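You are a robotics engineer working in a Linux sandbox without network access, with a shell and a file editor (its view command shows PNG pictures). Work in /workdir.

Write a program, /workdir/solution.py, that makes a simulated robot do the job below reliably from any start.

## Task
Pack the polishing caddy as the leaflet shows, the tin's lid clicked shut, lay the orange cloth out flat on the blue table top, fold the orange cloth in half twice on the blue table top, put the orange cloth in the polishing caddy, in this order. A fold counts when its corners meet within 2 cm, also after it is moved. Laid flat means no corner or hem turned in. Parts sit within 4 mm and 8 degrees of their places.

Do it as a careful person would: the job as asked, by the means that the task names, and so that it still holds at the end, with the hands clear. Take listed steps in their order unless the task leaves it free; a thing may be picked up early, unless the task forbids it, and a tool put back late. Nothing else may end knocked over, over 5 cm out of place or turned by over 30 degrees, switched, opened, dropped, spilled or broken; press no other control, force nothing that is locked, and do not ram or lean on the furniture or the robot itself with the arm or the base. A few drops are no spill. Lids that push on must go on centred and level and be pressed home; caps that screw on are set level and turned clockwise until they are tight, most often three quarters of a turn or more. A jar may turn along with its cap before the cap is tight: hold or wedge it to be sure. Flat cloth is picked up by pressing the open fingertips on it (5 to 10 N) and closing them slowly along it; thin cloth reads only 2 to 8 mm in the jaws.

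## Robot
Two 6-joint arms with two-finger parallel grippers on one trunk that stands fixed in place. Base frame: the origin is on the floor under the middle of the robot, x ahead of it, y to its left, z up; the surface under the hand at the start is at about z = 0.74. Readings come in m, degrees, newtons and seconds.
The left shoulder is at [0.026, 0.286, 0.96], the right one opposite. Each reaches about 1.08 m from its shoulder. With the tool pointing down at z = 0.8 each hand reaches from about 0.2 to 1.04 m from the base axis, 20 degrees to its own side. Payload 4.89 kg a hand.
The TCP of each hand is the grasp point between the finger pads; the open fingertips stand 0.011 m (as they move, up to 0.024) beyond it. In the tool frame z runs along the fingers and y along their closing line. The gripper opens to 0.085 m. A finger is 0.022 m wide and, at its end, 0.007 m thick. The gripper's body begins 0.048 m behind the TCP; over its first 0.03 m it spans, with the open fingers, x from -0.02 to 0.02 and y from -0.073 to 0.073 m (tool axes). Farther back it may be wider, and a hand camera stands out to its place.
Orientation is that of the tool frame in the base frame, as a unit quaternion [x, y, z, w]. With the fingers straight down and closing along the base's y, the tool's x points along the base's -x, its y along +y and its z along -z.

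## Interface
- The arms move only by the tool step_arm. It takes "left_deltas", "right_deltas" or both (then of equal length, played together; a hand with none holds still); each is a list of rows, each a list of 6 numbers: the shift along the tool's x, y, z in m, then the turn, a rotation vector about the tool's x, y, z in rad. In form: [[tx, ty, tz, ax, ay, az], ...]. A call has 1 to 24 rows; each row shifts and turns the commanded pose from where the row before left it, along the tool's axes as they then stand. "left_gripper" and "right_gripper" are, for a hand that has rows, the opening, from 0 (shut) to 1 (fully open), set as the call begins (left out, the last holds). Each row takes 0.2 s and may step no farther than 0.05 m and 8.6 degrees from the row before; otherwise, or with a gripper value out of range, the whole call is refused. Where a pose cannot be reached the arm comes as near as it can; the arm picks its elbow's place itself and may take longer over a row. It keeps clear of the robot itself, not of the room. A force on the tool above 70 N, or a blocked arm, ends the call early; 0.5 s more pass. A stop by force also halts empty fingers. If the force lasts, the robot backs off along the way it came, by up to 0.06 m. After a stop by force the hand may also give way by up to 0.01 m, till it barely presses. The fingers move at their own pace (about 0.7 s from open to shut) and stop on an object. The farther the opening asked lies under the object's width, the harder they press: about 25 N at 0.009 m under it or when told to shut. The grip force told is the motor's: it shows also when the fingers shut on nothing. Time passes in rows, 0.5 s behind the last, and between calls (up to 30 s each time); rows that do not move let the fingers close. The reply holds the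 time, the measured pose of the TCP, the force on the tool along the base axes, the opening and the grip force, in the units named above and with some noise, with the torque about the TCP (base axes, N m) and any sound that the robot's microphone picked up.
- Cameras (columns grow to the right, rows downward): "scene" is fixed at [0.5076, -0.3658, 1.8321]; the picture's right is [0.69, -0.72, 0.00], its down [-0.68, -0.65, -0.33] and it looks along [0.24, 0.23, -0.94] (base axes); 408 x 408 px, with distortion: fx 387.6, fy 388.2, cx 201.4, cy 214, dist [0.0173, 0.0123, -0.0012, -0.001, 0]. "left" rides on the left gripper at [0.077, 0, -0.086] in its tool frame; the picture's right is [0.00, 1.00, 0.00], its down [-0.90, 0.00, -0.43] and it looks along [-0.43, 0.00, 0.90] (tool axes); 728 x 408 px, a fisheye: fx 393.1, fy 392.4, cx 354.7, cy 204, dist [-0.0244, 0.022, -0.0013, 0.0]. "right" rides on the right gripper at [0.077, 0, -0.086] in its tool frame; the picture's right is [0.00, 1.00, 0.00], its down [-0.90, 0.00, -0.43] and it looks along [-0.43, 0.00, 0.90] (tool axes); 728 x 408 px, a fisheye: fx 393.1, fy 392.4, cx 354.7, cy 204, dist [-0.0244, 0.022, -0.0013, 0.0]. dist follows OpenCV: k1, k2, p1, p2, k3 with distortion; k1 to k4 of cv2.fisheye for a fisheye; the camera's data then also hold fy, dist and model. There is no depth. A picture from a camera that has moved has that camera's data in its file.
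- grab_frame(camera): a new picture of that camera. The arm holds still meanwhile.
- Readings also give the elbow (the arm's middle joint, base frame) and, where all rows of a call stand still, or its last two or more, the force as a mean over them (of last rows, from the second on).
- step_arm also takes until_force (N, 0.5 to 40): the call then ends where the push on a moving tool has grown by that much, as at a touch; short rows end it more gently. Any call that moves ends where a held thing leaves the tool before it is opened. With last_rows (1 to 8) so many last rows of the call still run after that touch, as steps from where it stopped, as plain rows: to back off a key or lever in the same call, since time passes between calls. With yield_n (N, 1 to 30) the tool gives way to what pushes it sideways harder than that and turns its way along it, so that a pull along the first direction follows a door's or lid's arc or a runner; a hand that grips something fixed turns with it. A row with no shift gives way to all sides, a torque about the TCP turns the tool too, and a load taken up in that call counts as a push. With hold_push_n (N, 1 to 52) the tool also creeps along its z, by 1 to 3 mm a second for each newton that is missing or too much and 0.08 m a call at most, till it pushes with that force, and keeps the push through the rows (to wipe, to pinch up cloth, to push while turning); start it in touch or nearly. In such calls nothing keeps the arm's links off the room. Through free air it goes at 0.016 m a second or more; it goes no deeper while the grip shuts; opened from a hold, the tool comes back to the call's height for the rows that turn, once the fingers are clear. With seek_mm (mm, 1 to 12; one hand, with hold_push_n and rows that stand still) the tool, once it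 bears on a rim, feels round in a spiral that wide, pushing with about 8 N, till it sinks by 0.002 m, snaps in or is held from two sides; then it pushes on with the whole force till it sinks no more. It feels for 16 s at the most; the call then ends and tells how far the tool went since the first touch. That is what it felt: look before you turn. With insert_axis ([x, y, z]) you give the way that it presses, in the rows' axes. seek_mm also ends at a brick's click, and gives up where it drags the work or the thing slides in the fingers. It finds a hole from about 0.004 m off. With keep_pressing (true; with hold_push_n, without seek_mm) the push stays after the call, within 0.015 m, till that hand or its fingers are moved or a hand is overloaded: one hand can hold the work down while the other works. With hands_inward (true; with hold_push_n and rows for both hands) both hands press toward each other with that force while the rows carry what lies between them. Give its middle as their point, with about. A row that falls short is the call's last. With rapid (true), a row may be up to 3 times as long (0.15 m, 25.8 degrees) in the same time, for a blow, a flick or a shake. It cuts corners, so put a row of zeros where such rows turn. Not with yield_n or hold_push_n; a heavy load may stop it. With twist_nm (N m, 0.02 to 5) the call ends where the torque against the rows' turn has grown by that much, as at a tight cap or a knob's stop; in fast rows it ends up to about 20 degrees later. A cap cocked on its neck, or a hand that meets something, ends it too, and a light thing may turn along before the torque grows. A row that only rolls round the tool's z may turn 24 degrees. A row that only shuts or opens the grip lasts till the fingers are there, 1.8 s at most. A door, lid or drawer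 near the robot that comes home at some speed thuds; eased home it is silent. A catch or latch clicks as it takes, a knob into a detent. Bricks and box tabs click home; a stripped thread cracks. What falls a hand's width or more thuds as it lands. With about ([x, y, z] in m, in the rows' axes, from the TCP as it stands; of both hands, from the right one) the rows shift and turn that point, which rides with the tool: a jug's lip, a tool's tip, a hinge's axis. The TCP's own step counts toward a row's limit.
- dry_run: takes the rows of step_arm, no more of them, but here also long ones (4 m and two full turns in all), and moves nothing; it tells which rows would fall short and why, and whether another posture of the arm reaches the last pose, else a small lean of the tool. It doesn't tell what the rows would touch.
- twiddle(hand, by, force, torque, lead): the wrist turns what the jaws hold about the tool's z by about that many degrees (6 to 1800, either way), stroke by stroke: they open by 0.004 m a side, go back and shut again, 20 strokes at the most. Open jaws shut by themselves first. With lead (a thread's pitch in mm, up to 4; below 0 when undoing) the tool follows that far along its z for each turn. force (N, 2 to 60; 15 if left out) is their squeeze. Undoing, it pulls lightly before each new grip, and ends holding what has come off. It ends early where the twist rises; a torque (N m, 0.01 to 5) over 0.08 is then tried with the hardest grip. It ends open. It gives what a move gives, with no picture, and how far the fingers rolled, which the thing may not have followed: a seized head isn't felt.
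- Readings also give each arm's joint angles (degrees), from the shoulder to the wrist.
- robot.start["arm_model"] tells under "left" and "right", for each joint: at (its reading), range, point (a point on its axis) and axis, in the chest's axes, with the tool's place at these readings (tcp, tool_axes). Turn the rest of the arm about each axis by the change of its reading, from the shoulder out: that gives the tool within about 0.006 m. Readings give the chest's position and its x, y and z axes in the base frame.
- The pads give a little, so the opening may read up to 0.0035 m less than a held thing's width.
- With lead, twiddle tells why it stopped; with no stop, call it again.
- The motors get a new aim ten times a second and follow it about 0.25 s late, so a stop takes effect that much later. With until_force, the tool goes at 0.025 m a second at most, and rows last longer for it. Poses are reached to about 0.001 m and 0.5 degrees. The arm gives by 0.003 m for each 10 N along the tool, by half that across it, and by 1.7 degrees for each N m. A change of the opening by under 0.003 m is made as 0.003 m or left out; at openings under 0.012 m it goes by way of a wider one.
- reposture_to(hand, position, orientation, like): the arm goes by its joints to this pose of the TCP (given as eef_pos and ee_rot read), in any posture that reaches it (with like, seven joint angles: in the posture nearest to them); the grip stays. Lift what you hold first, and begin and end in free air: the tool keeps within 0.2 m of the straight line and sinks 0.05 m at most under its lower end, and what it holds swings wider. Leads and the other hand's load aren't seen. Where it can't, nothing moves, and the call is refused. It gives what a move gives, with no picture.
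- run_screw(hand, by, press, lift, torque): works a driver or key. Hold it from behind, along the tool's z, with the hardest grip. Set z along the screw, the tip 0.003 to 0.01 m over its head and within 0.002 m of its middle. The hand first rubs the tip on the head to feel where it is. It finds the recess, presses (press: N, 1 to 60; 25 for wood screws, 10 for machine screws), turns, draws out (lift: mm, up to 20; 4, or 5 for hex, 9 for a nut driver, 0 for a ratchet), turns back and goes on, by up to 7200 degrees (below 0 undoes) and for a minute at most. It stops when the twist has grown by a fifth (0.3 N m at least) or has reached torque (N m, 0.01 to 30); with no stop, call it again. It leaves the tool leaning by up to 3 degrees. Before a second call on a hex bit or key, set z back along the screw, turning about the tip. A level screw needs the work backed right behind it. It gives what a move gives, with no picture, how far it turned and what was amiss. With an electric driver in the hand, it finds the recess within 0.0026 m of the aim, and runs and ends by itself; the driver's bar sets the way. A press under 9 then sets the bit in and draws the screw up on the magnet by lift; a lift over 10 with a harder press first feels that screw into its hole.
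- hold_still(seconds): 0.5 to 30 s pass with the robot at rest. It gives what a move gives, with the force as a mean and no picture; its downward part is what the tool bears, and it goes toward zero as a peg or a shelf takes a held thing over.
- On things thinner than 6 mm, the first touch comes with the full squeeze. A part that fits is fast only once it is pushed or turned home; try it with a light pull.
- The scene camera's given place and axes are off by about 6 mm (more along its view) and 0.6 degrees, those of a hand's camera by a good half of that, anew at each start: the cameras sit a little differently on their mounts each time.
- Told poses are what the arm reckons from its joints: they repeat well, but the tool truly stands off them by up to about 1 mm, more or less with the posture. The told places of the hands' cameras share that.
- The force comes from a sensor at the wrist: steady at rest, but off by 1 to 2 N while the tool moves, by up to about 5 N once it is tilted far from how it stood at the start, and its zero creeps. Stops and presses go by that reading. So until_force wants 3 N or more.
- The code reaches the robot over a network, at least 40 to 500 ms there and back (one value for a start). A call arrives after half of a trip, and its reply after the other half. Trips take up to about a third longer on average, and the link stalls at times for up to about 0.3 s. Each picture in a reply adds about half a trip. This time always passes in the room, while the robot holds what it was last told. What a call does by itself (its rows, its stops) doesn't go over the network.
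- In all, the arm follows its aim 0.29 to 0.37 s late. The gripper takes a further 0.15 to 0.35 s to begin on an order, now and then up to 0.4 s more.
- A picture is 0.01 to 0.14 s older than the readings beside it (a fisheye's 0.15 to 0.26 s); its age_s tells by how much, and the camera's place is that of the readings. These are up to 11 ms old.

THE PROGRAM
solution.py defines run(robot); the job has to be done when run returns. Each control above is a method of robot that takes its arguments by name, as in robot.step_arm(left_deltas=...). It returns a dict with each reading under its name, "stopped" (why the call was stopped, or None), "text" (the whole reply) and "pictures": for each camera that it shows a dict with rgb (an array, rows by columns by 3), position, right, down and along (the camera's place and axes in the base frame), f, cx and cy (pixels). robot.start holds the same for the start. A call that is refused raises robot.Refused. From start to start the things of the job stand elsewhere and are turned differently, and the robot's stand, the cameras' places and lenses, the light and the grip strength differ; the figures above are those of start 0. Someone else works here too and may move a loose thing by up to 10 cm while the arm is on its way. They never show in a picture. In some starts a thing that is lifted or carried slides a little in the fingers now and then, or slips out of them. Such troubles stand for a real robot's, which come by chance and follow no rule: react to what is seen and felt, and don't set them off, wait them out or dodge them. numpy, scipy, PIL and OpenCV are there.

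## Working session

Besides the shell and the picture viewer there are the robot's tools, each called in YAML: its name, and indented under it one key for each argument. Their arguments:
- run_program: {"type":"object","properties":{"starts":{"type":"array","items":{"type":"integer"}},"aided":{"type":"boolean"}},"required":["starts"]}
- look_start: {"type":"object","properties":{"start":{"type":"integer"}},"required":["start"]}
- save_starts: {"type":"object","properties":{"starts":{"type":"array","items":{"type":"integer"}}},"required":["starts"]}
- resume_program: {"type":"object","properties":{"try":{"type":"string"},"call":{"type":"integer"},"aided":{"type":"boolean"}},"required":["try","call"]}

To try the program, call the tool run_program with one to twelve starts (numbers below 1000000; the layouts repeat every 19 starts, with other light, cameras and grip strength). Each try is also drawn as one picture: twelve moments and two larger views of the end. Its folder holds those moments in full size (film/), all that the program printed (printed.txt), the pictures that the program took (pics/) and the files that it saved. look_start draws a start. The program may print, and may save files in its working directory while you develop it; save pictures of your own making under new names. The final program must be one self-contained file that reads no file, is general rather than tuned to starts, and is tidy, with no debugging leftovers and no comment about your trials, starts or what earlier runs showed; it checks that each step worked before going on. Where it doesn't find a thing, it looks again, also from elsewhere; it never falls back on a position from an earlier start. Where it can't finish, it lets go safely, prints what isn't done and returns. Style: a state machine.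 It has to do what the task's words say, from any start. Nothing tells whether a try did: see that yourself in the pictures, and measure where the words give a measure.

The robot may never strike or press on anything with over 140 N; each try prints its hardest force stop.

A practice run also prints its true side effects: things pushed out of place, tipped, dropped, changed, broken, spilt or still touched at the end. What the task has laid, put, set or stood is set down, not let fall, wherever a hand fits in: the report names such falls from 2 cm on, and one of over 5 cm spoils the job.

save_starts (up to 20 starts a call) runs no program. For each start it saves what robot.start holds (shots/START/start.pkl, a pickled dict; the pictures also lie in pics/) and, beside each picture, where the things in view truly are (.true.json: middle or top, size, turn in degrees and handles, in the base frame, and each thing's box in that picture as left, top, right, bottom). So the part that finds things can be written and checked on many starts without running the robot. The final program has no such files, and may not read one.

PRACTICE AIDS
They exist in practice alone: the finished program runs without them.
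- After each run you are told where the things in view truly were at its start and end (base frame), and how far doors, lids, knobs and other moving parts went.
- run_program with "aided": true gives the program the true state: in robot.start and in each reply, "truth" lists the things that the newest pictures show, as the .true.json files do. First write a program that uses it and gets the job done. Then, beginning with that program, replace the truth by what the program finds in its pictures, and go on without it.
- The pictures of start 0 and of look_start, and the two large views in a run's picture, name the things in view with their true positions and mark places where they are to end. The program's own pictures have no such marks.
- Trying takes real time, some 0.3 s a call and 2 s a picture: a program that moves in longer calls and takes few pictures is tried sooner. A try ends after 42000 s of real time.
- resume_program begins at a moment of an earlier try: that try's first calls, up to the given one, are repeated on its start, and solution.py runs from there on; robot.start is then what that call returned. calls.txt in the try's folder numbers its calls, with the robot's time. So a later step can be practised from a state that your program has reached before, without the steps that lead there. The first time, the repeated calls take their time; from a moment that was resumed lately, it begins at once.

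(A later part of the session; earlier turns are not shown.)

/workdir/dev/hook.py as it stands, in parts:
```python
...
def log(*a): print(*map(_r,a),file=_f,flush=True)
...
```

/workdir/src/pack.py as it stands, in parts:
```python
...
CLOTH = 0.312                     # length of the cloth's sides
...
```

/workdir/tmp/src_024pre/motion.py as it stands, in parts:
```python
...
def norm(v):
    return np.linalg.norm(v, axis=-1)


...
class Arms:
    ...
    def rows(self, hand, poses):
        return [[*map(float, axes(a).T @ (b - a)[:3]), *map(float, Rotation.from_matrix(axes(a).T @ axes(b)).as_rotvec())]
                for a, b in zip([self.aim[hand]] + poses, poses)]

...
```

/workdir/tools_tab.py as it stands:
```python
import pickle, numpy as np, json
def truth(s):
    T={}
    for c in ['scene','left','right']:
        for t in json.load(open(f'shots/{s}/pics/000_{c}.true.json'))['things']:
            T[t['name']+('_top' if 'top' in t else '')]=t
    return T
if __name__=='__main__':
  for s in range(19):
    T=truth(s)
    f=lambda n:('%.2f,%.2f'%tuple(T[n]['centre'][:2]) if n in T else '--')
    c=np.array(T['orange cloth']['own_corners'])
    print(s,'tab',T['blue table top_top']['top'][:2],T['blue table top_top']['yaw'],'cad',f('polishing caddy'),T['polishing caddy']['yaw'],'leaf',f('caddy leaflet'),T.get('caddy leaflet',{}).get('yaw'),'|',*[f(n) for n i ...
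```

```bash
cd /workdir && python3 an6.py 028 | cut -c1-250
```

```text
43 inspec/1 maxerr 7 | spread/1 maxerr 5 | f1/1 B-A -1,3 C-D 2,-8 | pull/1 errN 8,-4 4,-6 errF 4,-8 2,3 over 20 | fold_a/1 [23] 23,3 23,1 2,-8 | swing_/1 [23] 0,-22 -2,-22 -8,0 seen-D -1,-21 | swing_/1 [22] -1,-22 -2,-22 -7,0 seen-D -3,-20 | check_/3
44 inspec/1 maxerr 9 | spread/1 maxerr 4 | f1/1 B-A -1,1 C-D 1,-7 | pull/1 errN 9,-1 1,3 errF 1,4 0,4 over 22 | fold_a/1 [16] 7,7 6,3 0,-8 | swing_/1 [15] 6,-7 3,-6 -7,1 seen-D -6,3 | check_/1 [20] -11,-17 -11,-13 -2,0
45 inspec/1 maxerr 8 | spread/1 maxerr 6 | f1/1 B-A 3,-2 C-D 5,-7 | pull/1 errN 6,-2 -2,5 errF 1,2 1,4 over 20 | fold_a/1 [23] -4,0 4,1 5,-7 | swing_/1 [10] -2,0 -2,-8 -8,-4 seen-D -7,-4 | check_/1 [12] 4,-2 -4,7 5,5
49 inspec/1 maxerr 10 | spread/0 maxerr 14 | inspec/1 maxerr 8 | spread/1 maxerr 4 | f1/1 B-A 18,-38 C-D 21,-8 | pull/1 errN 5,0 -3,7 errF -5,0 3,8 over 24 | fold_a/1 [32] 16,20 7,-10 20,-12 | swing_/1 [31] 14,-19 -13,-6 -15,-18 seen-D -16,-16 | chec
50 inspec/1 maxerr 11 | spread/1 maxerr 3 | f1/1 B-A 0,-2 C-D 1,-7 | pull/1 errN 6,0 1,6 errF 0,0 1,6 over 21 | fold_a/1 [11] 8,2 10,-1 1,-7 | swing_/1 [11] 0,-7 -3,-10 -7,1 seen-D -2,-8 | check_/1 [18] -13,-7 -17,-8 -5,6
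51 inspec/1 maxerr 6 | spread/1 maxerr 4 | f1/0 B-A 1,-1 C-D 2,-8 | inspec/1 maxerr 4 | pull/1 errN 7,0 -1,6 errF -1,2 2,6 over 21 | fold_a/1 [10] 9,-2 8,-5 2,-9 | swing_/1 [10] -4,-7 -6,-6 -8,0 seen-D -5,-3 | check_/1 [18] -17,-6 -17,-3 -8,3
52 inspec/1 maxerr 9 | spread/1 maxerr 6 | f1/0 B-A -1,-1 C-D 3,-7 | inspec/1 maxerr 4 | pull/1 errN 5,-2 -2,4 errF -2,0 0,6 over 20 | fold_a/1 [9] 8,-1 6,-4 3,-8 | swing_/1 [8] -3,-7 -5,-5 -8,-1 seen-D -9,0 | check_/1 [12] -11,-4 -10,-2 -4,3
53 inspec/1 maxerr 8 | spread/1 maxerr 4 | f1/1 B-A 0,1 C-D 2,-7 | pull/1 errN 7,-2 -1,4 errF 0,1 0,4 over 21 | fold_a/1 [9] -5,-1 -8,-3 1,-7 | swing_/1 [9] -1,6 -2,8 -7,0 seen-D -6,2 | check_/2 [9] 1,4 2,4 -7,1
55 inspec/1 maxerr 8 | spread/1 maxerr 4 | f1/0 B-A 1,1 C-D 3,-9 | inspec/1 maxerr 4 | pull/1 errN 3,-2 -1,5 errF -2,1 1,6 over 19 | fold_a/1 [11] -6,-1 -4,0 2,-8 | swing_/1 [11] -1,6 0,4 -8,-2 seen-D -7,-1 | check_/1 [16] 12,-8 9,-9 -2,-1
56 inspec/1 maxerr 8 | spread/1 maxerr 4 | f1/1 B-A -2,0 C-D 1,-7 | pull/1 errN 2,-1 -4,1 errF -2,0 1,5 over 17 | fold_a/1 [9] 0,1 0,-3 0,-8 | swing_/1 [9] 1,0 -3,0 -8,0 seen-D -7,1 | check_/1 [9] 8,-1 6,-4 0,-3
```

```bash
cd /workdir && for s in 43 50 53; do echo "--- $s"; awk '/== pull_strip/{p=1} /== swing_packet/{p=0} p' runs/028_start$s/log.txt | grep -v "margin\|hop\|caddy" | sed 's/F\[[^]]*\]//g; s/{[^}]*}//' | cut -c1-150 | tail -32; done
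```

```text
--- 43
  c own [[341, 197, 727], [338, 200, 730], [650, 195, 745], [648, 202, 743]] open 0.52 top 0.756 gap 312
#353 t684.5 clamp_overhang 4  l [0.343, 0.3259, 0.7548]  w0.0664 r [0.3444, 0.2197, 0.7545]  w0.0664
  c own [[341, 204, 726], [338, 201, 729], [650, 195, 745], [648, 202, 743]] open 0.52 top 0.756 gap 312
#354 t686.3 clamp_overhang 4  l [0.3429, 0.3259, 0.7861]  w0.0664 r [0.3443, 0.2194, 0.7851]  w0.0664
  c own [[338, 204, 760], [336, 204, 762], [650, 195, 745], [648, 202, 743]] open 0.52 top 0.766 gap 314
#355 t688.1 clamp_overhang 1  l [0.3416, 0.3367, 0.7784]  w0.0425 r [0.3432, 0.2089, 0.7785]  w0.0425
  c own [[337, 211, 760], [336, 209, 764], [650, 195, 745], [648, 202, 743]] open 0.51 top 0.765 gap 314
#356 t690.1 clamp_overhang 1  l [0.3409, 0.3429, 0.7731]  w0.0265 r [0.3426, 0.2027, 0.7732]  w0.0265
  c own [[337, 211, 760], [336, 209, 764], [650, 195, 745], [648, 202, 743]] open 0.51 top 0.764 gap 314
#357 t692.0 clamp_overhang 1  l [0.3404, 0.3464, 0.7686]  w0.0131 r [0.3428, 0.1986, 0.7676]  w0.0131
  c own [[337, 210, 760], [335, 208, 764], [650, 195, 745], [648, 202, 743]] open 0.51 top 0.766 gap 315
#358 t693.9 clamp_overhang 1  l [0.3401, 0.3497, 0.7642]  w0.0023 r [0.3422, 0.1962, 0.7636]  w0.0023
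  c own [[336, 207, 756], [335, 205, 758], [650, 194, 745], [648, 202, 743]] open 0.51 top 0.763 gap 315
#359 t695.4 clamp_overhang 2  l [0.3401, 0.3497, 0.7642]  w0.0023 r [0.3422, 0.1962, 0.7636]  w0.0023
  c own [[336, 207, 756], [335, 205, 758], [650, 194, 745], [648, 202, 743]] open 0.51 top 0.763 gap 315
#360 t701.2 fold_again 24  l [0.6611, 0.3552, 0.7715]  w0.0023 r [0.6548, 0.1929, 0.7726]  w0.0029
  c own [[662, 203, 765], [660, 201, 766], [650, 194, 744], [648, 201, 742]] open 0.27 top 0.77 gap 27
#361 t703.4 unclamp 2  l [0.6609, 0.3549, 0.7782]  w0.0184 r [0.6549, 0.1946, 0.7778]  w0.0176
  c own [[670, 209, 761], [669, 208, 759], [650, 194, 743], [648, 202, 741]] open 0.28 top 0.769 gap 30
#362 t705.3 fold_again 4  l [0.6648, 0.3964, 0.7782]  w0.0184 r [0.659, 0.1531, 0.7782]  w0.0176
  c own [[671, 205, 743], [671, 203, 741], [650, 194, 743], [648, 202, 741]] open 0.28 top 0.767 gap 23
#363 t706.7 fold_again 2  l [0.6648, 0.3965, 0.8684]  w0.0184 r [0.6591, 0.1535, 0.8672]  w0.0176
  c own [[671, 205, 743], [671, 203, 741], [650, 194, 743], [648, 202, 741]] open 0.28 top 0.767 gap 23
  c own [[671, 205, 743], [671, 203, 741], [650, 194, 743], [648, 202, 741]] open 0.28 top 0.767 gap 23
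  c own [[671, 205, 743], [671, 203, 741], [650, 194, 743], [648, 202, 741]] open 0.28 top 0.767 gap 23
  c own [[671, 205, 743], [671, 203, 741], [650, 194, 743], [648, 202, 741]] open 0.28 top 0.767 gap 23
  c own [[671, 205, 743], [671, 203, 741], [650, 194, 743], [648, 202, 741]] open 0.28 top 0.767 gap 23
#369 pic p77_fold_again_l
   seen [[657, 187], [666, 360], [516, 366], [510, 196]] area 0.0269 edge 0.36 shape 2
   err [[-14.2, -15.5], [1.8, -0.0], [-1.2, 10.0], [0.8, 0.5]]
   CLOTH own [[671, 205, 743], [671, 203, 741], [650, 194, 743], [648, 202, 741]] open 0.28 top 0.767 gap 23
   -> swing_packet cpu 0.4
--- 50
  c own [[391, 145, 729], [388, 143, 734], [701, 140, 745], [700, 146, 743]] open 0.51 top 0.756 gap 313
#291 t531.7 clamp_overhang 4  l [0.3914, 0.2782, 0.7551]  w0.0664 r [0.3968, 0.1672, 0.7544]  w0.0659
  c own [[391, 148, 729], [388, 145, 733], [701, 140, 745], [700, 146, 743]] open 0.51 top 0.756 gap 313
#292 t533.4 clamp_overhang 4  l [0.3912, 0.2789, 0.7849]  w0.0664 r [0.3974, 0.1675, 0.7852]  w0.0659
  c own [[390, 152, 762], [390, 150, 767], [701, 140, 745], [700, 146, 743]] open 0.51 top 0.767 gap 311
#293 t535.1 clamp_overhang 1  l [0.3903, 0.2893, 0.7783]  w0.0424 r [0.3953, 0.1564, 0.7788]  w0.0419
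  c own [[390, 159, 761], [391, 156, 770], [701, 140, 745], [700, 146, 743]] open 0.51 top 0.77 gap 311
#294 t536.9 clamp_overhang 1  l [0.3892, 0.2956, 0.7725]  w0.0264 r [0.3953, 0.1508, 0.7731]  w0.0259
  c own [[390, 160, 761], [390, 158, 770], [701, 140, 745], [700, 146, 743]] open 0.51 top 0.77 gap 312
#295 t538.7 clamp_overhang 1  l [0.3893, 0.2994, 0.7674]  w0.0131 r [0.3947, 0.1461, 0.7679]  w0.0131
  c own [[390, 159, 760], [390, 155, 769], [701, 140, 745], [700, 146, 743]] open 0.51 top 0.769 gap 312
#296 t540.6 clamp_overhang 1  l [0.3891, 0.3024, 0.7634]  w0.0019 r [0.3945, 0.1437, 0.7636]  w0.0024
  c own [[389, 155, 756], [389, 150, 761], [701, 140, 745], [700, 146, 743]] open 0.51 top 0.761 gap 312
#297 t542.0 clamp_overhang 2  l [0.3891, 0.3024, 0.7634]  w0.0019 r [0.3945, 0.1437, 0.7636]  w0.0024
  c own [[389, 155, 756], [389, 150, 761], [701, 140, 745], [700, 146, 743]] open 0.51 top 0.761 gap 312
#298 t547.9 fold_again 24  l [0.707, 0.3041, 0.7703]  w0.0019 r [0.7019, 0.1424, 0.7725]  w0.0024
  c own [[712, 153, 765], [706, 147, 769], [705, 137, 744], [704, 144, 742]] open 0.25 top 0.769 gap 27
#299 t549.8 unclamp 2  l [0.7062, 0.3004, 0.7762]  w0.0179 r [0.7013, 0.1468, 0.7777]  w0.0184
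  c own [[710, 151, 766], [708, 147, 768], [705, 137, 744], [703, 144, 742]] open 0.26 top 0.768 gap 26
#300 t551.6 fold_again 4  l [0.7103, 0.3421, 0.7761]  w0.0179 r [0.7051, 0.1058, 0.7785]  w0.0184
  c own [[712, 146, 746], [714, 143, 744], [705, 137, 743], [704, 144, 741]] open 0.26 top 0.768 gap 11
#301 t552.9 fold_again 2  l [0.7101, 0.3422, 0.8663]  w0.0179 r [0.7055, 0.1052, 0.8678]  w0.0184
  c own [[712, 146, 746], [714, 143, 744], [705, 137, 743], [704, 144, 741]] open 0.26 top 0.768 gap 11
  c own [[712, 146, 746], [714, 143, 744], [705, 137, 743], [704, 144, 741]] open 0.26 top 0.768 gap 11
  c own [[712, 146, 746], [714, 143, 744], [705, 137, 743], [704, 144, 741]] open 0.26 top 0.768 gap 11
  c own [[712, 146, 746], [714, 143, 744], [705, 137, 743], [704, 144, 741]] open 0.26 top 0.768 gap 11
  c own [[712, 146, 746], [714, 143, 744], [705, 137, 743], [704, 144, 741]] open 0.26 top 0.768 gap 11
#307 pic p50_fold_again_l
   seen [[715, 145], [717, 299], [562, 307], [564, 137]] area 0.0262 edge 0.4102 shape 2
   err [[1.2, 1.8], [0.7, 2.3], [-2.8, 12.8], [-1.3, 3.3]]
   CLOTH own [[712, 146, 746], [714, 143, 744], [705, 137, 743], [704, 144, 741]] open 0.26 top 0.768 gap 11
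   -> swing_packet cpu 0.4
--- 53
  c own [[392, 142, 733], [390, 143, 736], [703, 140, 746], [701, 148, 744]] open 0.51 top 0.756 gap 313
#310 t479.4 clamp_overhang 4  l [0.3949, 0.2808, 0.7547]  w0.0663 r [0.393, 0.1642, 0.7515]  w0.066
  c own [[392, 142, 732], [390, 143, 736], [703, 140, 746], [701, 148, 744]] open 0.51 top 0.756 gap 313
#311 t481.0 clamp_overhang 4  l [0.3948, 0.2807, 0.785]  w0.0663 r [0.3923, 0.1642, 0.7819]  w0.066
  c own [[391, 146, 758], [391, 147, 760], [703, 140, 746], [701, 148, 744]] open 0.51 top 0.76 gap 312
#312 t482.6 clamp_overhang 1  l [0.3943, 0.2915, 0.7785]  w0.0425 r [0.3917, 0.1532, 0.7753]  w0.0418
  c own [[391, 149, 758], [391, 148, 762], [703, 140, 746], [701, 148, 744]] open 0.51 top 0.762 gap 312
#313 t484.2 clamp_overhang 1  l [0.3931, 0.2968, 0.7727]  w0.0264 r [0.3909, 0.1473, 0.7698]  w0.026
  c own [[391, 151, 759], [391, 150, 762], [703, 140, 746], [701, 148, 744]] open 0.51 top 0.762 gap 312
#314 t485.9 clamp_overhang 1  l [0.3929, 0.3013, 0.7676]  w0.0133 r [0.3906, 0.1431, 0.7645]  w0.0133
  c own [[390, 151, 758], [390, 149, 761], [703, 140, 746], [701, 148, 744]] open 0.51 top 0.761 gap 313
#315 t487.5 clamp_overhang 1  l [0.3928, 0.3046, 0.7639]  w0.0019 r [0.3898, 0.1404, 0.7605]  w0.0019
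  c own [[389, 148, 754], [389, 146, 757], [703, 140, 746], [701, 148, 744]] open 0.51 top 0.757 gap 314
#316 t488.6 clamp_overhang 2  l [0.3928, 0.3046, 0.7639]  w0.0019 r [0.3898, 0.1404, 0.7605]  w0.0019
  c own [[389, 148, 754], [389, 146, 757], [703, 140, 746], [701, 148, 744]] open 0.51 top 0.757 gap 314
#317 t494.2 fold_again 24  l [0.7066, 0.3052, 0.7708]  w0.0019 r [0.6991, 0.144, 0.7678]  w0.0025
  c own [[703, 152, 762], [697, 149, 763], [708, 137, 744], [707, 144, 741]] open 0.27 top 0.763 gap 25
#318 t495.4 unclamp 2  l [0.7063, 0.3001, 0.7778]  w0.018 r [0.6985, 0.15, 0.7749]  w0.0183
  c own [[699, 151, 768], [696, 150, 766], [708, 137, 745], [707, 144, 743]] open 0.28 top 0.768 gap 28
#319 t496.9 fold_again 4  l [0.71, 0.3415, 0.7777]  w0.018 r [0.7023, 0.1084, 0.7749]  w0.0183
  c own [[702, 143, 745], [699, 141, 744], [708, 137, 743], [707, 144, 741]] open 0.28 top 0.76 gap 9
#320 t498.1 fold_again 2  l [0.7098, 0.3415, 0.8677]  w0.018 r [0.7026, 0.1082, 0.8644]  w0.0183
  c own [[702, 143, 745], [699, 141, 744], [708, 137, 743], [707, 144, 741]] open 0.28 top 0.76 gap 9
  c own [[702, 143, 745], [699, 141, 744], [708, 137, 743], [707, 144, 741]] open 0.28 top 0.76 gap 9
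  c own [[702, 143, 745], [699, 141, 744], [708, 137, 743], [707, 144, 741]] open 0.28 top 0.76 gap 9
  c own [[702, 143, 745], [699, 141, 744], [708, 137, 743], [707, 144, 741]] open 0.28 top 0.76 gap 9
  c own [[702, 143, 745], [699, 141, 744], [708, 137, 743], [707, 144, 741]] open 0.28 top 0.76 gap 9
#326 pic p53_fold_again_l
   seen [[708, 138], [730, 296], [568, 318], [552, 152]] area 0.027 edge 0.4116 shape 2
   err [[-0.4, 1.1], [0.1, -1.4], [-0.9, 9.1], [0.6, 2.6]]
   CLOTH own [[702, 143, 745], [699, 141, 744], [708, 137, 743], [707, 144, 741]] open 0.28 top 0.76 gap 9
   -> swing_packet cpu 0.4
```

```bash
cd /workdir && cat > an7.py <<'E'
import sys,re,ast,glob,numpy as np
run=sys.argv[1]; S=sys.argv[2:] or sorted((re.search(r'start(\d+)',f)[1] for f in glob.glob(f'runs/{run}_start*')),key=int)
for s in S:
    L=open(f'runs/{run}_start{s}/log.txt').read().split('\n'); st=None; rows=[]; last=''; P=[]
    for l in L:
        if l.startswith('=='): st=l.split()[1]
        if st in('take_packet','lay_packet'):
            if 'plan_lay' in l: plan=l.split()[2:]
            m=re.match(r'#\d+ t\S+ (\w+) (\d+) .* r (\[[^]]*\]) F(\[[^]]*\]) w(\S+)',l)
            if m: last=(st[:4],m[1],m[2],np.array(eval(m[3]))*1000,float(m[5])*1000)
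            if l.startswith('  c own') and last: rows.append((*last,np.array(ast.literal_eval(l[8:l.index(' open')])))); last=''
    lay=[r for r in rows if r[0]=='lay_']
    if len(lay)<4: continue
    way=(lay[0][3]-lay[1][3])[:2]; way/=np.linalg.norm(way); R=np.array([way,[-way[1],way[0]]])
    print(s,plan)
    tk=[r for r in rows if r[0]=='take']
    for r in tk[-2:-1]:
        w=np.array([.87,.5]); Q=np.array([w,[-w[1],w[0]]]); print('   clamp w%.1f'%r[4],' '.join('%d,%d'%tuple(Q@(c-r[5][3])[:2]) for c in r[5][:3]))
    o=lay[1][5][3]
    for r in lay[1:]: print('  ',r[1][:7],'w%.1f'%r[4],'tcp %d,%d,%d |'%(*(R@(r[3]-o)[:2]),r[3][2]),'  '.join('%d,%d,%d'%(*(R@(c-o)[:2]),c[2]) for c in r[5]))
E
python3 an7.py 028
```

```text
43 ['-90', '-85.0266', '55', '40']
   clamp w4.3 -10,-20 -12,-19 -7,0
   lay_pac w4.3 tcp -1,-17,783 | -7,-20,789  -8,-17,786  -4,-1,768  0,0,764
   unclamp w22.3 tcp 2,-10,791 | -7,-14,794  -6,-14,792  -3,3,774  1,3,768
   lay_pac w22.3 tcp -32,-11,802 | -8,-27,746  -9,-29,745  -6,-1,747  0,-4,745
   lay_pac w22.3 tcp -32,-11,882 | -8,-27,746  -9,-29,745  -6,-1,747  0,-4,745
44 ['-90', '-97.1105', '55', '40']
   clamp w4.4 5,-7 3,-8 -4,0
   lay_pac w3.9 tcp -2,3,782 | 12,-11,793  9,-9,792  0,-1,788  0,0,783
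   unclamp w22.1 tcp 1,10,789 | 11,-20,784  9,-15,786  5,-3,790  6,0,786
   lay_pac w22.1 tcp -33,10,801 | -1,-18,750  -5,-17,748  -14,-3,747  -13,-2,745
   lay_pac w22.1 tcp -33,10,881 | -1,-18,750  -5,-17,748  -14,-3,747  -13,-2,745
45 ['90', '-160.4908', '40', '25']
   clamp w5.3 -3,0 -4,-6 -9,0
   lay_pac w4.5 tcp 2,-3,785 | 3,0,784  2,-5,790  -3,0,784  0,0,779
   unclamp w21.6 tcp 7,5,789 | 2,13,788  3,3,793  -1,7,787  3,3,781
   lay_pac w21.6 tcp -28,3,801 | -9,-11,749  -10,-23,747  -15,-15,747  -8,-16,745
   lay_pac w21.6 tcp -13,-5,881 | -9,-11,749  -10,-23,747  -15,-15,747  -8,-16,745
49 ['90', '-155.0841', '55', '40']
   clamp w3.6 6,-25 -12,0 -18,-7
   lay_pac w3.3 tcp 0,-12,782 | 9,-20,785  -7,-1,779  -13,-6,785  0,0,769
   unclamp w22.5 tcp 5,-6,789 | 8,-19,788  -10,4,780  -16,-5,786  2,0,769
   lay_pac w22.5 tcp -31,-6,800 | 11,-27,750  -13,-1,747  -21,-12,745  -2,-13,745
   lay_pac w22.5 tcp -31,-6,880 | 11,-27,750  -13,-1,747  -21,-12,745  -2,-13,745
50 ['-90', '-58.1626', '55', '40']
   clamp w4.8 -3,-7 -6,-9 -5,2
   lay_pac w4.8 tcp 8,-9,780 | 0,-5,784  -3,-7,786  -5,2,776  0,0,774
   unclamp w22.1 tcp 12,-1,787 | 0,0,793  -1,-2,792  0,10,784  4,7,779
   lay_pac w22.1 tcp -22,-2,799 | -9,-13,749  -13,-15,745  -11,1,745  -3,0,745
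   lay_pac w22.1 tcp -23,-3,879 | -10,-12,749  -13,-15,746  -11,2,745  -3,0,745
51 ['-90', '-81.925', '55', '40']
   clamp w4.8 -7,-4 -8,-3 -7,3
   lay_pac w4.8 tcp 7,-5,779 | -2,-4,788  -5,-2,786  -5,2,780  0,0,777
   unclamp w21.8 tcp 11,1,786 | 3,1,799  2,3,797  0,9,791  5,6,784
   lay_pac w21.8 tcp -23,0,798 | -16,-6,750  -19,-4,749  -19,5,746  -12,10,745
   lay_pac w21.8 tcp -23,0,878 | -16,-6,750  -19,-4,749  -19,5,746  -12,10,745
52 ['-90', '-88.7266', '55', '40']
   clamp w4.7 -4,-7 -6,-5 -8,0
   lay_pac w4.7 tcp 1,-1,782 | 0,-6,790  -3,-3,787  -5,0,783  0,0,778
   unclamp w21.7 tcp 5,5,788 | 5,-4,797  4,-1,795  2,4,793  5,5,785
   lay_pac w21.7 tcp -29,5,800 | -13,0,750  -15,1,748  -16,8,747  -12,10,745
   lay_pac w21.7 tcp -29,5,881 | -13,0,750  -15,1,748  -16,8,747  -12,10,745
53 ['-90', '-16.6705', '55', '40']
   clamp w5.3 0,3 0,5 -6,2
   lay_pac w4.7 tcp -1,3,776 | 0,4,776  0,6,773  -5,3,778  0,0,776
   unclamp w21.7 tcp 2,10,783 | 0,11,782  0,12,778  -5,10,783  0,5,779
   lay_pac w21.7 tcp -32,9,794 | -6,-1,750  -6,0,748  -15,-2,747  -8,-4,745
   lay_pac w21.7 tcp -33,9,875 | -7,0,750  -6,0,748  -15,-2,747  -8,-4,745
55 ['-90', '-87.1816', '55', '40']
   clamp w4.8 0,4 1,1 -7,1
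   lay_pac w4.3 tcp -1,0,780 | 1,2,778  3,0,779  -4,0,782  0,0,778
   unclamp w22.3 tcp 3,7,788 | 10,9,784  11,5,782  4,0,789  6,0,784
   lay_pac w22.3 tcp -32,6,800 | -5,6,750  -6,3,748  -18,-1,746  -18,0,745
   lay_pac w22.3 tcp -32,6,879 | -5,6,750  -6,3,748  -18,-1,746  -18,0,745
56 ['-90', '-4.1804', '55', '40']
   clamp w4.9 -2,1 -2,0 -5,2
   lay_pac w4.9 tcp 6,3,778 | -1,1,789  -2,0,790  -4,1,788  0,0,785
   unclamp w22.0 tcp 10,11,785 | 11,3,799  12,1,798  8,4,799  9,3,793
   lay_pac w21.7 tcp -33,10,798 | -17,4,750  -20,1,748  -25,4,747  -24,7,745
   lay_pac w21.7 tcp -32,10,877 | -17,4,750  -20,1,748  -25,4,747  -24,7,745
```

```bash
cd /workdir && cat > an8.py <<'E'
import sys,re,ast,glob,numpy as np
for run in sys.argv[1:]:
  for f in sorted(glob.glob(f'runs/{run}_start*/log.txt')):
    L=open(f).read().split('\n'); st=None; out=[]
    for l in L:
        if l.startswith('=='): st=l.split()[1]; pics=0
        if ' pic ' in l: pics+=1
        if l.startswith('   seen'): seen=np.array(ast.literal_eval(l[8:l.index(' area')])); area=float(l.split('area ')[1].split()[0]); shape=l.split()[-1]
        if l.startswith('   CLOTH') and pics and shape=='1' and st in('fold_once','inspect_cloth','pull_strip'):
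            C=np.array(ast.literal_eval(l[13:l.index(' open')])); n=np.linalg.norm
            out.append(f"{st[:4]} {np.sort(n(np.roll(seen,-1,0)-seen,axis=1)).round().astype(int)} d{n(seen[:2]-seen[2:],axis=1).round().astype(int)} a{area} gaps {n(C[1]-C[0]):.0f},{n(C[2]-C[3]):.0f}")
    if out: print(f.split('/')[1],' | '.join(out))
E
python3 an8.py 022 028; awk '/== spread/{p=1} /== pull_strip/{p=0} p' runs/028_start49/log.txt | grep -v "margin\|hop\|caddy" | sed 's/{[^}]*}//' | cut -c1-190 | tail -42
```

```text
022_start20 fold [156 163 318 320] d[361 352] a0.0507 gaps 6,10 | pull [156 160 316 324] d[351 363] a0.0505 gaps 11,10
022_start21 fold [159 165 317 318] d[362 351] a0.0512 gaps 3,8 | pull [161 164 314 318] d[360 351] a0.0511 gaps 2,8
022_start22 fold [159 161 316 321] d[351 362] a0.0506 gaps 2,9 | pull [159 166 306 324] d[358 350] a0.0503 gaps 4,8
022_start24 fold [159 163 313 321] d[360 352] a0.0511 gaps 5,8 | pull [158 168 312 321] d[361 351] a0.0506 gaps 4,7
022_start25 fold [157 165 312 319] d[361 348] a0.0509 gaps 5,8 | pull [157 164 305 323] d[356 348] a0.0504 gaps 5,8
022_start26 fold [159 164 315 318] d[359 352] a0.0506 gaps 2,9 | pull [159 164 308 321] d[357 350] a0.0503 gaps 5,8
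022_start27 fold [161 165 309 323] d[361 350] a0.0512 gaps 3,8 | pull [160 163 303 326] d[356 351] a0.0507 gaps 6,9
022_start29 fold [158 164 313 323] d[360 352] a0.0513 gaps 3,7 | pull [157 163 308 324] d[358 351] a0.0507 gaps 5,7
022_start30 fold [159 162 315 319] d[360 351] a0.0511 gaps 1,7 | pull [160 161 308 323] d[357 351] a0.0506 gaps 6,7
028_start43 fold [159 166 311 319] d[363 346] a0.0509 gaps 4,8 | pull [153 171 307 315] d[354 347] a0.0499 gaps 5,8
028_start44 fold [157 163 315 320] d[363 348] a0.0507 gaps 4,7 | pull [159 160 304 319] d[352 347] a0.0501 gaps 5,9
028_start45 fold [159 162 317 324] d[361 356] a0.0513 gaps 4,9 | pull [160 162 310 323] d[353 357] a0.0508 gaps 6,9
028_start49 fold [165 175 312 324] d[365 357] a0.0554 gaps 42,22 | pull [165 177 306 325] d[359 359] a0.0538 gaps 43,22
028_start50 fold [158 165 316 321] d[365 349] a0.0509 gaps 6,8 | pull [160 165 307 321] d[358 349] a0.0503 gaps 6,6
028_start51 insp [156 162 312 318] d[360 346] a0.0495 gaps 5,8 | pull [159 165 304 323] d[356 350] a0.0503 gaps 5,9
028_start52 insp [156 162 314 320] d[364 346] a0.0498 gaps 2,8 | pull [161 165 306 321] d[357 350] a0.0505 gaps 5,9
028_start53 fold [159 164 309 318] d[358 347] a0.0508 gaps 2,8 | pull [161 164 306 320] d[355 350] a0.0506 gaps 4,8
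028_start55 insp [155 160 315 320] d[362 346] a0.0497 gaps 5,10 | pull [162 165 309 322] d[361 350] a0.0509 gaps 3,9
028_start56 fold [157 165 312 319] d[360 348] a0.051 gaps 2,7 | pull [158 165 309 324] d[362 348] a0.0508 gaps 4,7
== fetch  call 251
    glass cleaner bottle [0.688, -0.199, 0.782] tilt 0 err [-0.5, 0.3, -0.0] off seat 
   plan 4.4664 right [0.5866, 0.2997, 0.7922, 15.0, 0.0, 0.0] [0.6874, -0.1987, 0.7962, -75.0, -0.0, 0.0] insert
   -> inspect_cloth cpu 0.0
== inspect_cloth  call 251
#255 pic p54_inspect_cloth_l
   seen [[635, -56], [903, 187], [887, 289], [584, 243]] area 0.0627 edge 0.5101 shape None
   err [[0.8, 1.3], [8.3, 1.3], [-3.2, -0.7], [1.8, -1.2]]
   CLOTH own [[582, 244, 741], [634, -57, 747], [709, 234, 742], [890, 290, 742]] open 0.64 top 0.764 gap 431
   -> spread cpu 0.1
== spread  call 255
#258 t387.1 pinch 2  l [0.8735, 0.2753, 0.7679] F[0.2, 0.2, 0.7] w0.0405 r [0.6002, 0.2336, 0.7678] F[0.1, 0.4, 0.8] w0.0399
#259 t388.6 pinch 4  l [0.8736, 0.2748, 0.7636] F[-1.6, -0.2, 6.4] w0.0408 r [0.5999, 0.2336, 0.7632] F[-0.4, 0.1, 7.0] w0.0405
#260 t390.1 pinch 1  l [0.8739, 0.2748, 0.7655] F[0.3, -2.0, 8.7] w0.0024 r [0.6012, 0.2334, 0.7652] F[-0.2, 0.0, 9.2] w0.0024
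#261 t391.2 pinch 2  l [0.8739, 0.2748, 0.7655] F[0.1, -1.9, 8.5] w0.0024 r [0.6012, 0.2334, 0.7652] F[-0.2, -0.1, 8.8] w0.0024
#262 t392.3 pinch 2  l [0.8729, 0.2755, 0.7905] F[-0.5, 0.0, -0.4] w0.0024 r [0.6005, 0.2328, 0.7908] F[0.0, 0.7, 0.1] w0.0024
#264 t398.9 spread 24  l [0.8456, 0.2427, 1.0546] F[-0.9, -0.3, -0.4] w0.0024 r [0.7134, 0.004, 1.0549] F[-0.8, 1.0, 1.6] w0.0024
#265 t401.7 spread 10  l [0.8657, 0.2164, 1.0674] F[-0.2, 0.6, 0.1] w0.0024 r [0.8649, -0.0578, 1.0686] F[-0.4, 1.9, 2.6] w0.0024
#266 t406.6 spread 21  l [0.5619, 0.2142, 0.7675] F[-0.1, 0.1, 0.1] w0.0024 r [0.5582, -0.0577, 0.7714] F[-0.5, 0.7, 2.2] w0.0024
#267 t408.3 release 5  l [0.5751, 0.2143, 0.7748] F[-0.5, 0.2, -0.1] w0.0303 r [0.5718, -0.0576, 0.7788] F[-0.3, 1.8, 2.0] w0.0303
#268 t410.6 release 8  l [0.5339, 0.214, 0.8542] F[-0.1, -0.2, -0.3] w0.0303 r [0.5321, -0.0573, 0.8581] F[-0.7, 1.0, 2.6] w0.0303
#274 pic p55_spread_l
   seen [[841, -86], [854, 229], [550, 238], [533, -72]] area 0.0962 edge 0.5101 shape 0
   err [[-3.4, 0.0], [-1.9, -2.0], [1.6, 1.0], [0.1, 3.5]]
   CLOTH own [[533, -76, 741], [844, -86, 745], [856, 231, 741], [548, 237, 751]] open 0.99 top 0.751 gap 445
   -> fold_once cpu 0.3
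== fold_once  call 274
#277 t426.6 pinch 2  l [0.6961, 0.2165, 0.7654] F[0.2, -0.3, 0.8] w0.0501 r [0.682, -0.0649, 0.7664] F[-0.1, -0.2, 0.4] w0.0501
#278 t428.1 pinch 4  l [0.6966, 0.2165, 0.7622] F[-0.7, -0.1, 8.3] w0.0507 r [0.6821, -0.0647, 0.7618] F[-1.8, -1.0, 10.0] w0.0507
#279 t429.9 pinch 1  l [0.6966, 0.2163, 0.7655] F[-2.9, 0.4, 12.5] w0.0027 r [0.6814, -0.0644, 0.7655] F[-3.1, 0.5, 12.2] w0.0039
#280 t431.0 pinch 2  l [0.6966, 0.2163, 0.7655] F[-2.8, 0.4, 12.7] w0.0027 r [0.6814, -0.0644, 0.7654] F[-2.9, 0.6, 12.4] w0.0039
#281 t432.1 pinch 2  l [0.6963, 0.2171, 0.7902] F[-0.1, -0.3, 0.0] w0.0027 r [0.682, -0.0651, 0.7891] F[-0.5, 0.1, 0.1] w0.0027
#283 t435.2 fold_once 6  l [0.6954, 0.2158, 0.9376] F[-0.2, -0.2, -0.1] w0.0027 r [0.6813, -0.0634, 0.938] F[0.0, 1.0, -0.3] w0.0027
#284 t438.6 fold_once 13  l [0.8425, -0.0549, 0.9295] F[-0.2, -0.2, 0.7] w0.0024 r [0.5599, -0.0524, 0.9295] F[1.0, -0.1, -1.2] w0.0027
#286 t444.1 fold_once 18  l [0.8416, 0.1501, 0.7678] F[1.2, -0.3, 1.0] w0.0027 r [0.56, 0.1444, 0.7725] F[0.9, -1.3, -1.6] w0.0027
#287 t445.8 release 5  l [0.8417, 0.1413, 0.78] F[0.6, 0.2, 1.1] w0.0297 r [0.5605, 0.132, 0.78] F[1.0, -0.9, -1.6] w0.03
#288 t447.9 release 7  l [0.8406, 0.1605, 0.859] F[0.6, -0.5, 0.8] w0.0297 r [0.5607, 0.152, 0.8606] F[1.4, -1.2, -1.6] w0.03
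#294 pic p56_fold_once_l
   seen [[872, 154], [548, 149], [555, -26], [867, -11]] area 0.0554 edge 0.5101 shape 1
   err [[4.6, 7.5], [-2.4, 7.0], [2.1, 0.5], [-5.9, -0.5]]
   CLOTH own [[535, 11, 746], [553, -27, 745], [873, -11, 741], [852, -3, 741]] open 0.57 top 0.756 gap 338
   -> pull_strip cpu 0.3
```

```bash
cd /workdir && for s in 51 52 55; do grep -B3 -A3 "out of reach" runs/028_start$s/log.txt | cut -c1-420; grep -B8 -m1 "== fold_once" runs/028_start$s/log.txt | grep "seen"; done
```

```text
#206 t392.2 fold_once 18 {} l [0.7879, 0.1504, 0.766] F[0.1, -0.9, -2.4] w0.0026 r [0.5101, 0.1418, 0.7734] F[1.4, -2.0, 2.5] w0.0029
#207 t394.4 release 5 {'left_gripper': 0.35, 'right_gripper': 0.35} l [0.7876, 0.1409, 0.7774] F[-0.2, -0.2, -2.3] w0.0304 r [0.5101, 0.1292, 0.7812] F[0.7, -1.2, 2.0] w0.0301
#208 t396.9 release 7 {} l [0.7883, 0.1607, 0.8572] F[-0.5, -0.3, -3.1] w0.0304 r [0.5096, 0.1482, 0.8622] F[1.3, -1.3, 1.7] w0.0301
#209 t398.4 hop 2 {} r [0.5097, 0.1484, 0.9274] F[1.5, -1.8, 1.6] w0.0301 right hand out of reach, approached as far as the arm can: row 2 (row 2: the arm would meet the other arm; short by 0.004 m and 0.0 degrees)
!! TROUBLE Trouble('an arm could not reach a pose')
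   caddy [0.7619, -0.3339, -9.3972] err [-1.1, 0.1] -0.3972
   seen [[796, -74], [796, 237], [490, 234], [487, -72]] area 0.0956 edge 0.4597 shape 1
   seen [[796, -74], [796, 237], [490, 234], [487, -72]] area 0.0956 edge 0.4597 shape 0
#224 t354.2 fold_once 18 {} l [0.7901, 0.1509, 0.7662] F[-1.1, 0.4, -0.8] w0.0025 r [0.5095, 0.1405, 0.7733] F[0.3, -0.1, -0.5] w0.0025
#225 t355.9 release 5 {'left_gripper': 0.35, 'right_gripper': 0.35} l [0.7895, 0.1421, 0.7786] F[-1.4, 0.2, -1.1] w0.0304 r [0.5098, 0.1289, 0.781] F[1.2, -0.2, -1.2] w0.0304
#226 t358.0 release 7 {} l [0.7895, 0.1612, 0.8585] F[-1.4, 0.4, -1.1] w0.0304 r [0.5092, 0.1481, 0.8613] F[1.0, -0.8, -2.2] w0.0304
#227 t359.1 hop 2 {} r [0.5102, 0.1487, 0.9271] F[1.5, -0.8, -1.2] w0.0304 right hand out of reach, approached as far as the arm can: row 2 (row 2: the arm would meet the other arm; short by 0.004 m and 0.0 degrees)
!! TROUBLE Trouble('an arm could not reach a pose')
   caddy [0.6342, -0.5222, -16.6721] err [-0.8, -0.2] 0.3279
   seen [[495, -75], [799, -69], [793, 243], [493, 235]] area 0.0957 edge 0.4599 shape 1
   seen [[495, -75], [799, -69], [793, 243], [493, 235]] area 0.0957 edge 0.4599 shape 0
#232 t377.5 fold_once 18 {} l [0.7415, 0.1486, 0.7665] F[-0.8, 3.1, -0.9] w0.0024 r [0.4574, 0.1421, 0.7714] F[1.2, 0.4, -0.1] w0.0029
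#233 t379.2 release 5 {'left_gripper': 0.35, 'right_gripper': 0.35} l [0.7413, 0.1399, 0.7784] F[-0.8, 3.1, -1.2] w0.0295 r [0.458, 0.1294, 0.7795] F[0.8, 0.5, -0.7] w0.0295
#234 t381.4 release 7 {} l [0.7418, 0.1598, 0.8582] F[-0.6, 3.4, -1.3] w0.0295 r [0.4577, 0.1493, 0.8599] F[1.0, -0.5, -0.4] w0.0295
#235 t382.5 hop 2 {} r [0.4576, 0.1495, 0.9235] F[1.2, 0.0, -1.5] w0.0295 right hand out of reach, approached as far as the arm can: row 2 (row 2: the arm would meet the other arm; short by 0.006 m and 0.0 degrees)
!! TROUBLE Trouble('an arm could not reach a pose')
   caddy [0.7005, -0.4939, 166.2992] err [0.5, -0.9] 0.2992
   seen [[755, -74], [760, 238], [457, 241], [448, -69]] area 0.0956 edge 0.4101 shape 1
   seen [[755, -74], [760, 238], [457, 241], [448, -69]] area 0.0956 edge 0.4101 shape 0
```

```bash
cd /workdir && cat dev/sim.py | head -90; for f in runs/022_start*/log.txt runs/028_start*/log.txt; do python3 - $f <<'E'
import sys,re,numpy as np
L=open(sys.argv[1]).read()
if '== lay_packet' not in L: sys.exit()
t=L[L.rindex('== lay_packet'):]
P=[np.array(eval(m)) for m in re.findall(r'lay_packet \d+ {} r (\[[^]]*\])',t)]
c=eval(re.search(r'caddy (\[[^]]*\])',t)[1]); w=P[0]-P[1]
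print(sys.argv[1].split('/')[1],'caddy',np.round(c,2),'own start dir %d'%((np.degrees(np.arctan2(w[1],w[0]))-c[2]+180)%360-180),re.search(r'plan_lay (.*)',t)[1],re.findall(r'margin (\S+)',t),'tilts',re.findall(r'tilt (\d+)',t))
E
done
```

```text
"""Kinematic world with perception stubbed by the truth: catches Python errors and planning dead ends."""
import sys,pickle,os,time; sys.path.insert(0,'/workdir'); os.chdir('/workdir')
from tools_tab import truth
for _f in 'motion pack vision finders scene packing folding job'.split(): exec(compile(open(f'/workdir/src/{_f}.py').read(),f'/workdir/src/{_f}.py','exec'))
class World:
    class Refused(Exception): pass
    def __init__(s,n):
        os.chdir('/workdir'); s.start=pickle.load(open(f'shots/{n}/start.pkl','rb')); T=s.T=truth(n); os.chdir('/workdir/tmp')
        s.st=dict(s.start); s.t=0; s.held={}; s.reach={h:Reach(s.start,h) for h in HANDS}; s.yaw={h:0 for h in HANDS}; s.least=(1,); s.pics=0
        s.parts={k:Fit(np.array(T[k]['centre'])-Z*PARTS[k].height/2,np.eye(3),1,99) for k in PARTS}
        for k,p in s.parts.items(): p.origin[2]=TABLE
        K=T['polishing caddy']; s.caddy=np.array([*K['centre'][:2],K['yaw']]); s.edge=T['blue table top_top']['top'][0]-0.4
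        s.cloth=np.array(T['orange cloth']['corners']); s.cloth[:,2]=TABLE+0.003
    def pose(s,h):
        p=pose_of(s.st[h+'_eef_pos'],Rotation.from_quat(s.st[h+'_ee_rot']).as_matrix(),s.yaw[h]); s.yaw[h]=p[3]; return p
    def step_arm(s,**k):
        s.st=dict(s.st); n=0; s.st['stopped']=None; s.st['text']=''
        import json; json.dumps(k)
        for h in HANDS:
            if h+'_deltas' not in k: continue
            p=np.array(s.st[h+'_eef_pos']); Q=Rotation.from_quat(s.st[h+'_ee_rot']); rows=k[h+'_deltas']; n=len(rows); assert 1<=n<=24
            if h+'_gripper' in k:
                w=k[h+'_gripper']*FULL
                if h in s.held and w>PARTS[s.held[h][0]].width: 
                    name=s.held.pop(h)[0]
                if h not in s.held:
                    for name,f in s.parts.items():
                        if name==s.job.name and s.state=='fetch' and norm(f.origin-p)<0.07 and w<PARTS[name].width<s.st[h+'_width']: s.held[h]=(name,Q.inv().apply(f.origin-p),Q.as_matrix().T@f.frame)
                s.st[h+'_width']=PARTS[s.held[h][0]].width if h in s.held else max(w,0.004*(s.state in('spread','fold_once','fold_again','take_packet')))
            for r in rows:
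                assert norm(np.array(r[:3]))<=0.05 and np.degrees(norm(np.array(r[3:])))<=8.6,r
                p=p+Q.apply(r[:3]); Q=Q*Rotation.from_rotvec(r[3:]); s.st[h+'_eef_pos']=p; s.st[h+'_ee_rot']=Q.as_quat()
                s.least=min(s.least,(round(s.reach[h].spare(s.pose(h)),3),s.state,h))
                if h in s.held:
                    name,o,f=s.held[h]; foot=p+Q.apply(o); floor=seat(s.caddy,name)[2] if norm(flat(foot-seat(s.caddy,name)))<0.003 else TABLE
                    if 'until_force' in k and foot[2]<floor: p[2]+=floor-foot[2]; foot[2]=floor; s.st['stopped']='force'
                    s.parts[name]=Fit(foot,Q.as_matrix()@f,1,99)
                    if s.st['stopped']: break
        if k.get('hold_push_n',0)>40: s.st['text']='heard: snap'
        s.t+=n*0.2+0.8; s.st['clock']=round(s.t,1)
        return s.st
    def grab_frame(s,camera): s.pics+=1; s.t+=0.5; return {'pictures':s.start['pictures'],'text':'','stopped':None}
    def hold_still(s,seconds): s.t+=0.8; s.st=dict(s.st,text='',stopped=None); return s.st
calibrate=lambda v:np.zeros(6)
balance=lambda v:np.ones(3)
fit_seat=lambda v,c,name:W.parts[name]._replace(share=float(norm(W.parts[name].origin-seat(c,name))<0.004))
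def fit_held(view,name,pose,grip,loose): return W.parts[name]
find_edge=lambda v:W.edge
def find_leaflet(v,e):
    L=W.T.get('caddy leaflet')
    return np.vstack([as_posts(outline(rectangle(-.21,.21,-d,d,z),0.03)@turn(L['yaw']).T+flat(L['centre']),0.01) for d,z in((.09,.80),(.06,.89),(.03,1.0))]) if L else np.zeros((0,4))
fit_caddy=find_caddy=lambda *a:Fit(at(W.caddy,TABLE),turn(W.caddy[2]),1,99)
refit=find_part=lambda v,name,*a:W.parts[name]
fit=lambda v,p,o,f,*a:Fit(o,f,1,99)
def find_cloth(v,m,*a):
    z=TABLE+0.003; h=CLOTH/2; box=lambda c,a,b,w=0:rectangle(-a,a,-b,b,0)@turn(w).T+at(c,z); st=W.state; J=W.job
    if st=='spread': W.cloth=box(m,h,h)
    if st in('fold_once','pull_strip'): W.cloth=box(m,h,h/2)
    if st=='fold_again': W.cloth=box(m,h/2,h/2)
    if st=='swing_packet': W.cloth=box(m,h/2,h/2,-150+135)
    if st=='check_all': W.cloth=box(on_caddy(W.caddy,[0,TRAY,0]),h/2,h/2,W.caddy[2])
    return Cloth(W.cloth,cv2.contourArea(W.cloth[:,:2].astype(np.float32)),True)
_m=Job.margin
def margin(J,*a):
    r=_m(J,*a); W.trace.append('%.0f'%(r*1000)); return r
Job.margin=margin
def play(n,setup=None):
    global W
    W=World(n); J=W.job=Job(W); state='survey'; W.trace=[]
    if setup: setup(W)
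    for _ in range(60):
        W.state=state; t=time.process_time(); nxt=getattr(J,state)(); dt=time.process_time()-t
        W.trace.append(state[:6]+(J.plan.hand[0].upper()+'%d'%lean_of(J.plan.pick) if state=='fetch' and nxt!='inspect_cloth' else '')+('(%.1fs)'%dt if dt>1 else '')+('[%d,%d,%d]'%(J.clamp.roll,J.angle,J.plan_lay([J.clamp])[3]) if state=='lay_packet' else '')); state=nxt
        if state is None: break
    print(n,'edge %.2f'%W.edge,'t',round(W.t),'pics',W.pics,W.least,J.undone(),' '.join(t for t in W.trace if not t.startswith(('check_','insert','press','survey')) or '(' in t))
if __name__=='__main__':
    for n in map(int,sys.argv[1:]):
        try: play(n)
        except Exception:
            import traceback; print(n,W.trace,traceback.format_exc()[-700:])
028_start43 caddy [  0.56  -0.45 169.79] own start dir 133 -90 -85.0266 55 40 ['0.0682'] tilts ['0', '0', '0', '0', '0']
028_start44 caddy [  0.65  -0.3  157.44] own start dir 134 -90 -97.1105 55 40 ['-0.0082', '0.0595'] tilts ['0', '0', '0', '0', '0']
028_start45 caddy [ 0.82 -0.27 93.06] own start dir 133 90 -160.4908 40 25 ['-0.0071', '-0.097', '-0.0023', '-0.0008', '-0.0831', '-0.2239', '0.0036', '0.0078'] tilts ['0', '0', '0', '0', '0']
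028_start49 caddy [ 0.8  -0.27 99.08] own start dir 133 90 -155.0841 55 40 ['-0.0071', '-0.1068', '-0.0023', '0.0253'] tilts ['0', '0', '0', '0', '0']
028_start50 caddy [  0.69  -0.3  -76.06] own start dir 43 -90 -58.1626 55 40 ['0.0732'] tilts ['0', '0', '0', '0', '0']
028_start51 caddy [ 0.76 -0.33 -9.21] own start dir -46 -90 -81.925 55 40 ['0.0071'] tilts ['0', '0', '0', '0', '0']
028_start52 caddy [  0.63  -0.52 -16.73] own start dir -45 -90 -88.7266 55 40 ['0.0066'] tilts ['0', '0', '0', '0', '0']
028_start53 caddy [  0.72  -0.3  -33.56] own start dir 44 -90 -16.6705 55 40 ['0.0741'] tilts ['0', '0', '0', '0', '18']
028_start55 caddy [  0.7   -0.49 166.35] own start dir 134 -90 -87.1816 55 40 ['0.0677'] tilts ['0', '0', '0', '0', '0']
028_start56 caddy [  0.67  -0.4  -24.59] own start dir 43 -90 -4.1804 55 40 ['0.0679'] tilts ['0', '0', '0', '0', '0']Traceback (most recent call last):
  File "<stdin>", line 6, in <module>
IndexError: list index out of range
Traceback (most recent call last):
  File "<stdin>", line 6, in <module>
IndexError: list index out of range
Traceback (most recent call last):
  File "<stdin>", line 6, in <module>
IndexError: list index out of range
Traceback (most recent call last):
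  File "<stdin>", line 6, in <module>
IndexError: list index out of range
Traceback (most recent call last):
  File "<stdin>", line 6, in <module>
IndexError: list index out of range
Traceback (most recent call last):
  File "<stdin>", line 6, in <module>
IndexError: list index out of range
Traceback (most recent call last):
  File "<stdin>", line 6, in <module>
IndexError: list index out of range
Traceback (most recent call last):
  File "<stdin>", line 6, in <module>
IndexError: list index out of range
Traceback (most recent call last):
  File "<stdin>", line 6, in <module>
IndexError: list index out of range
```

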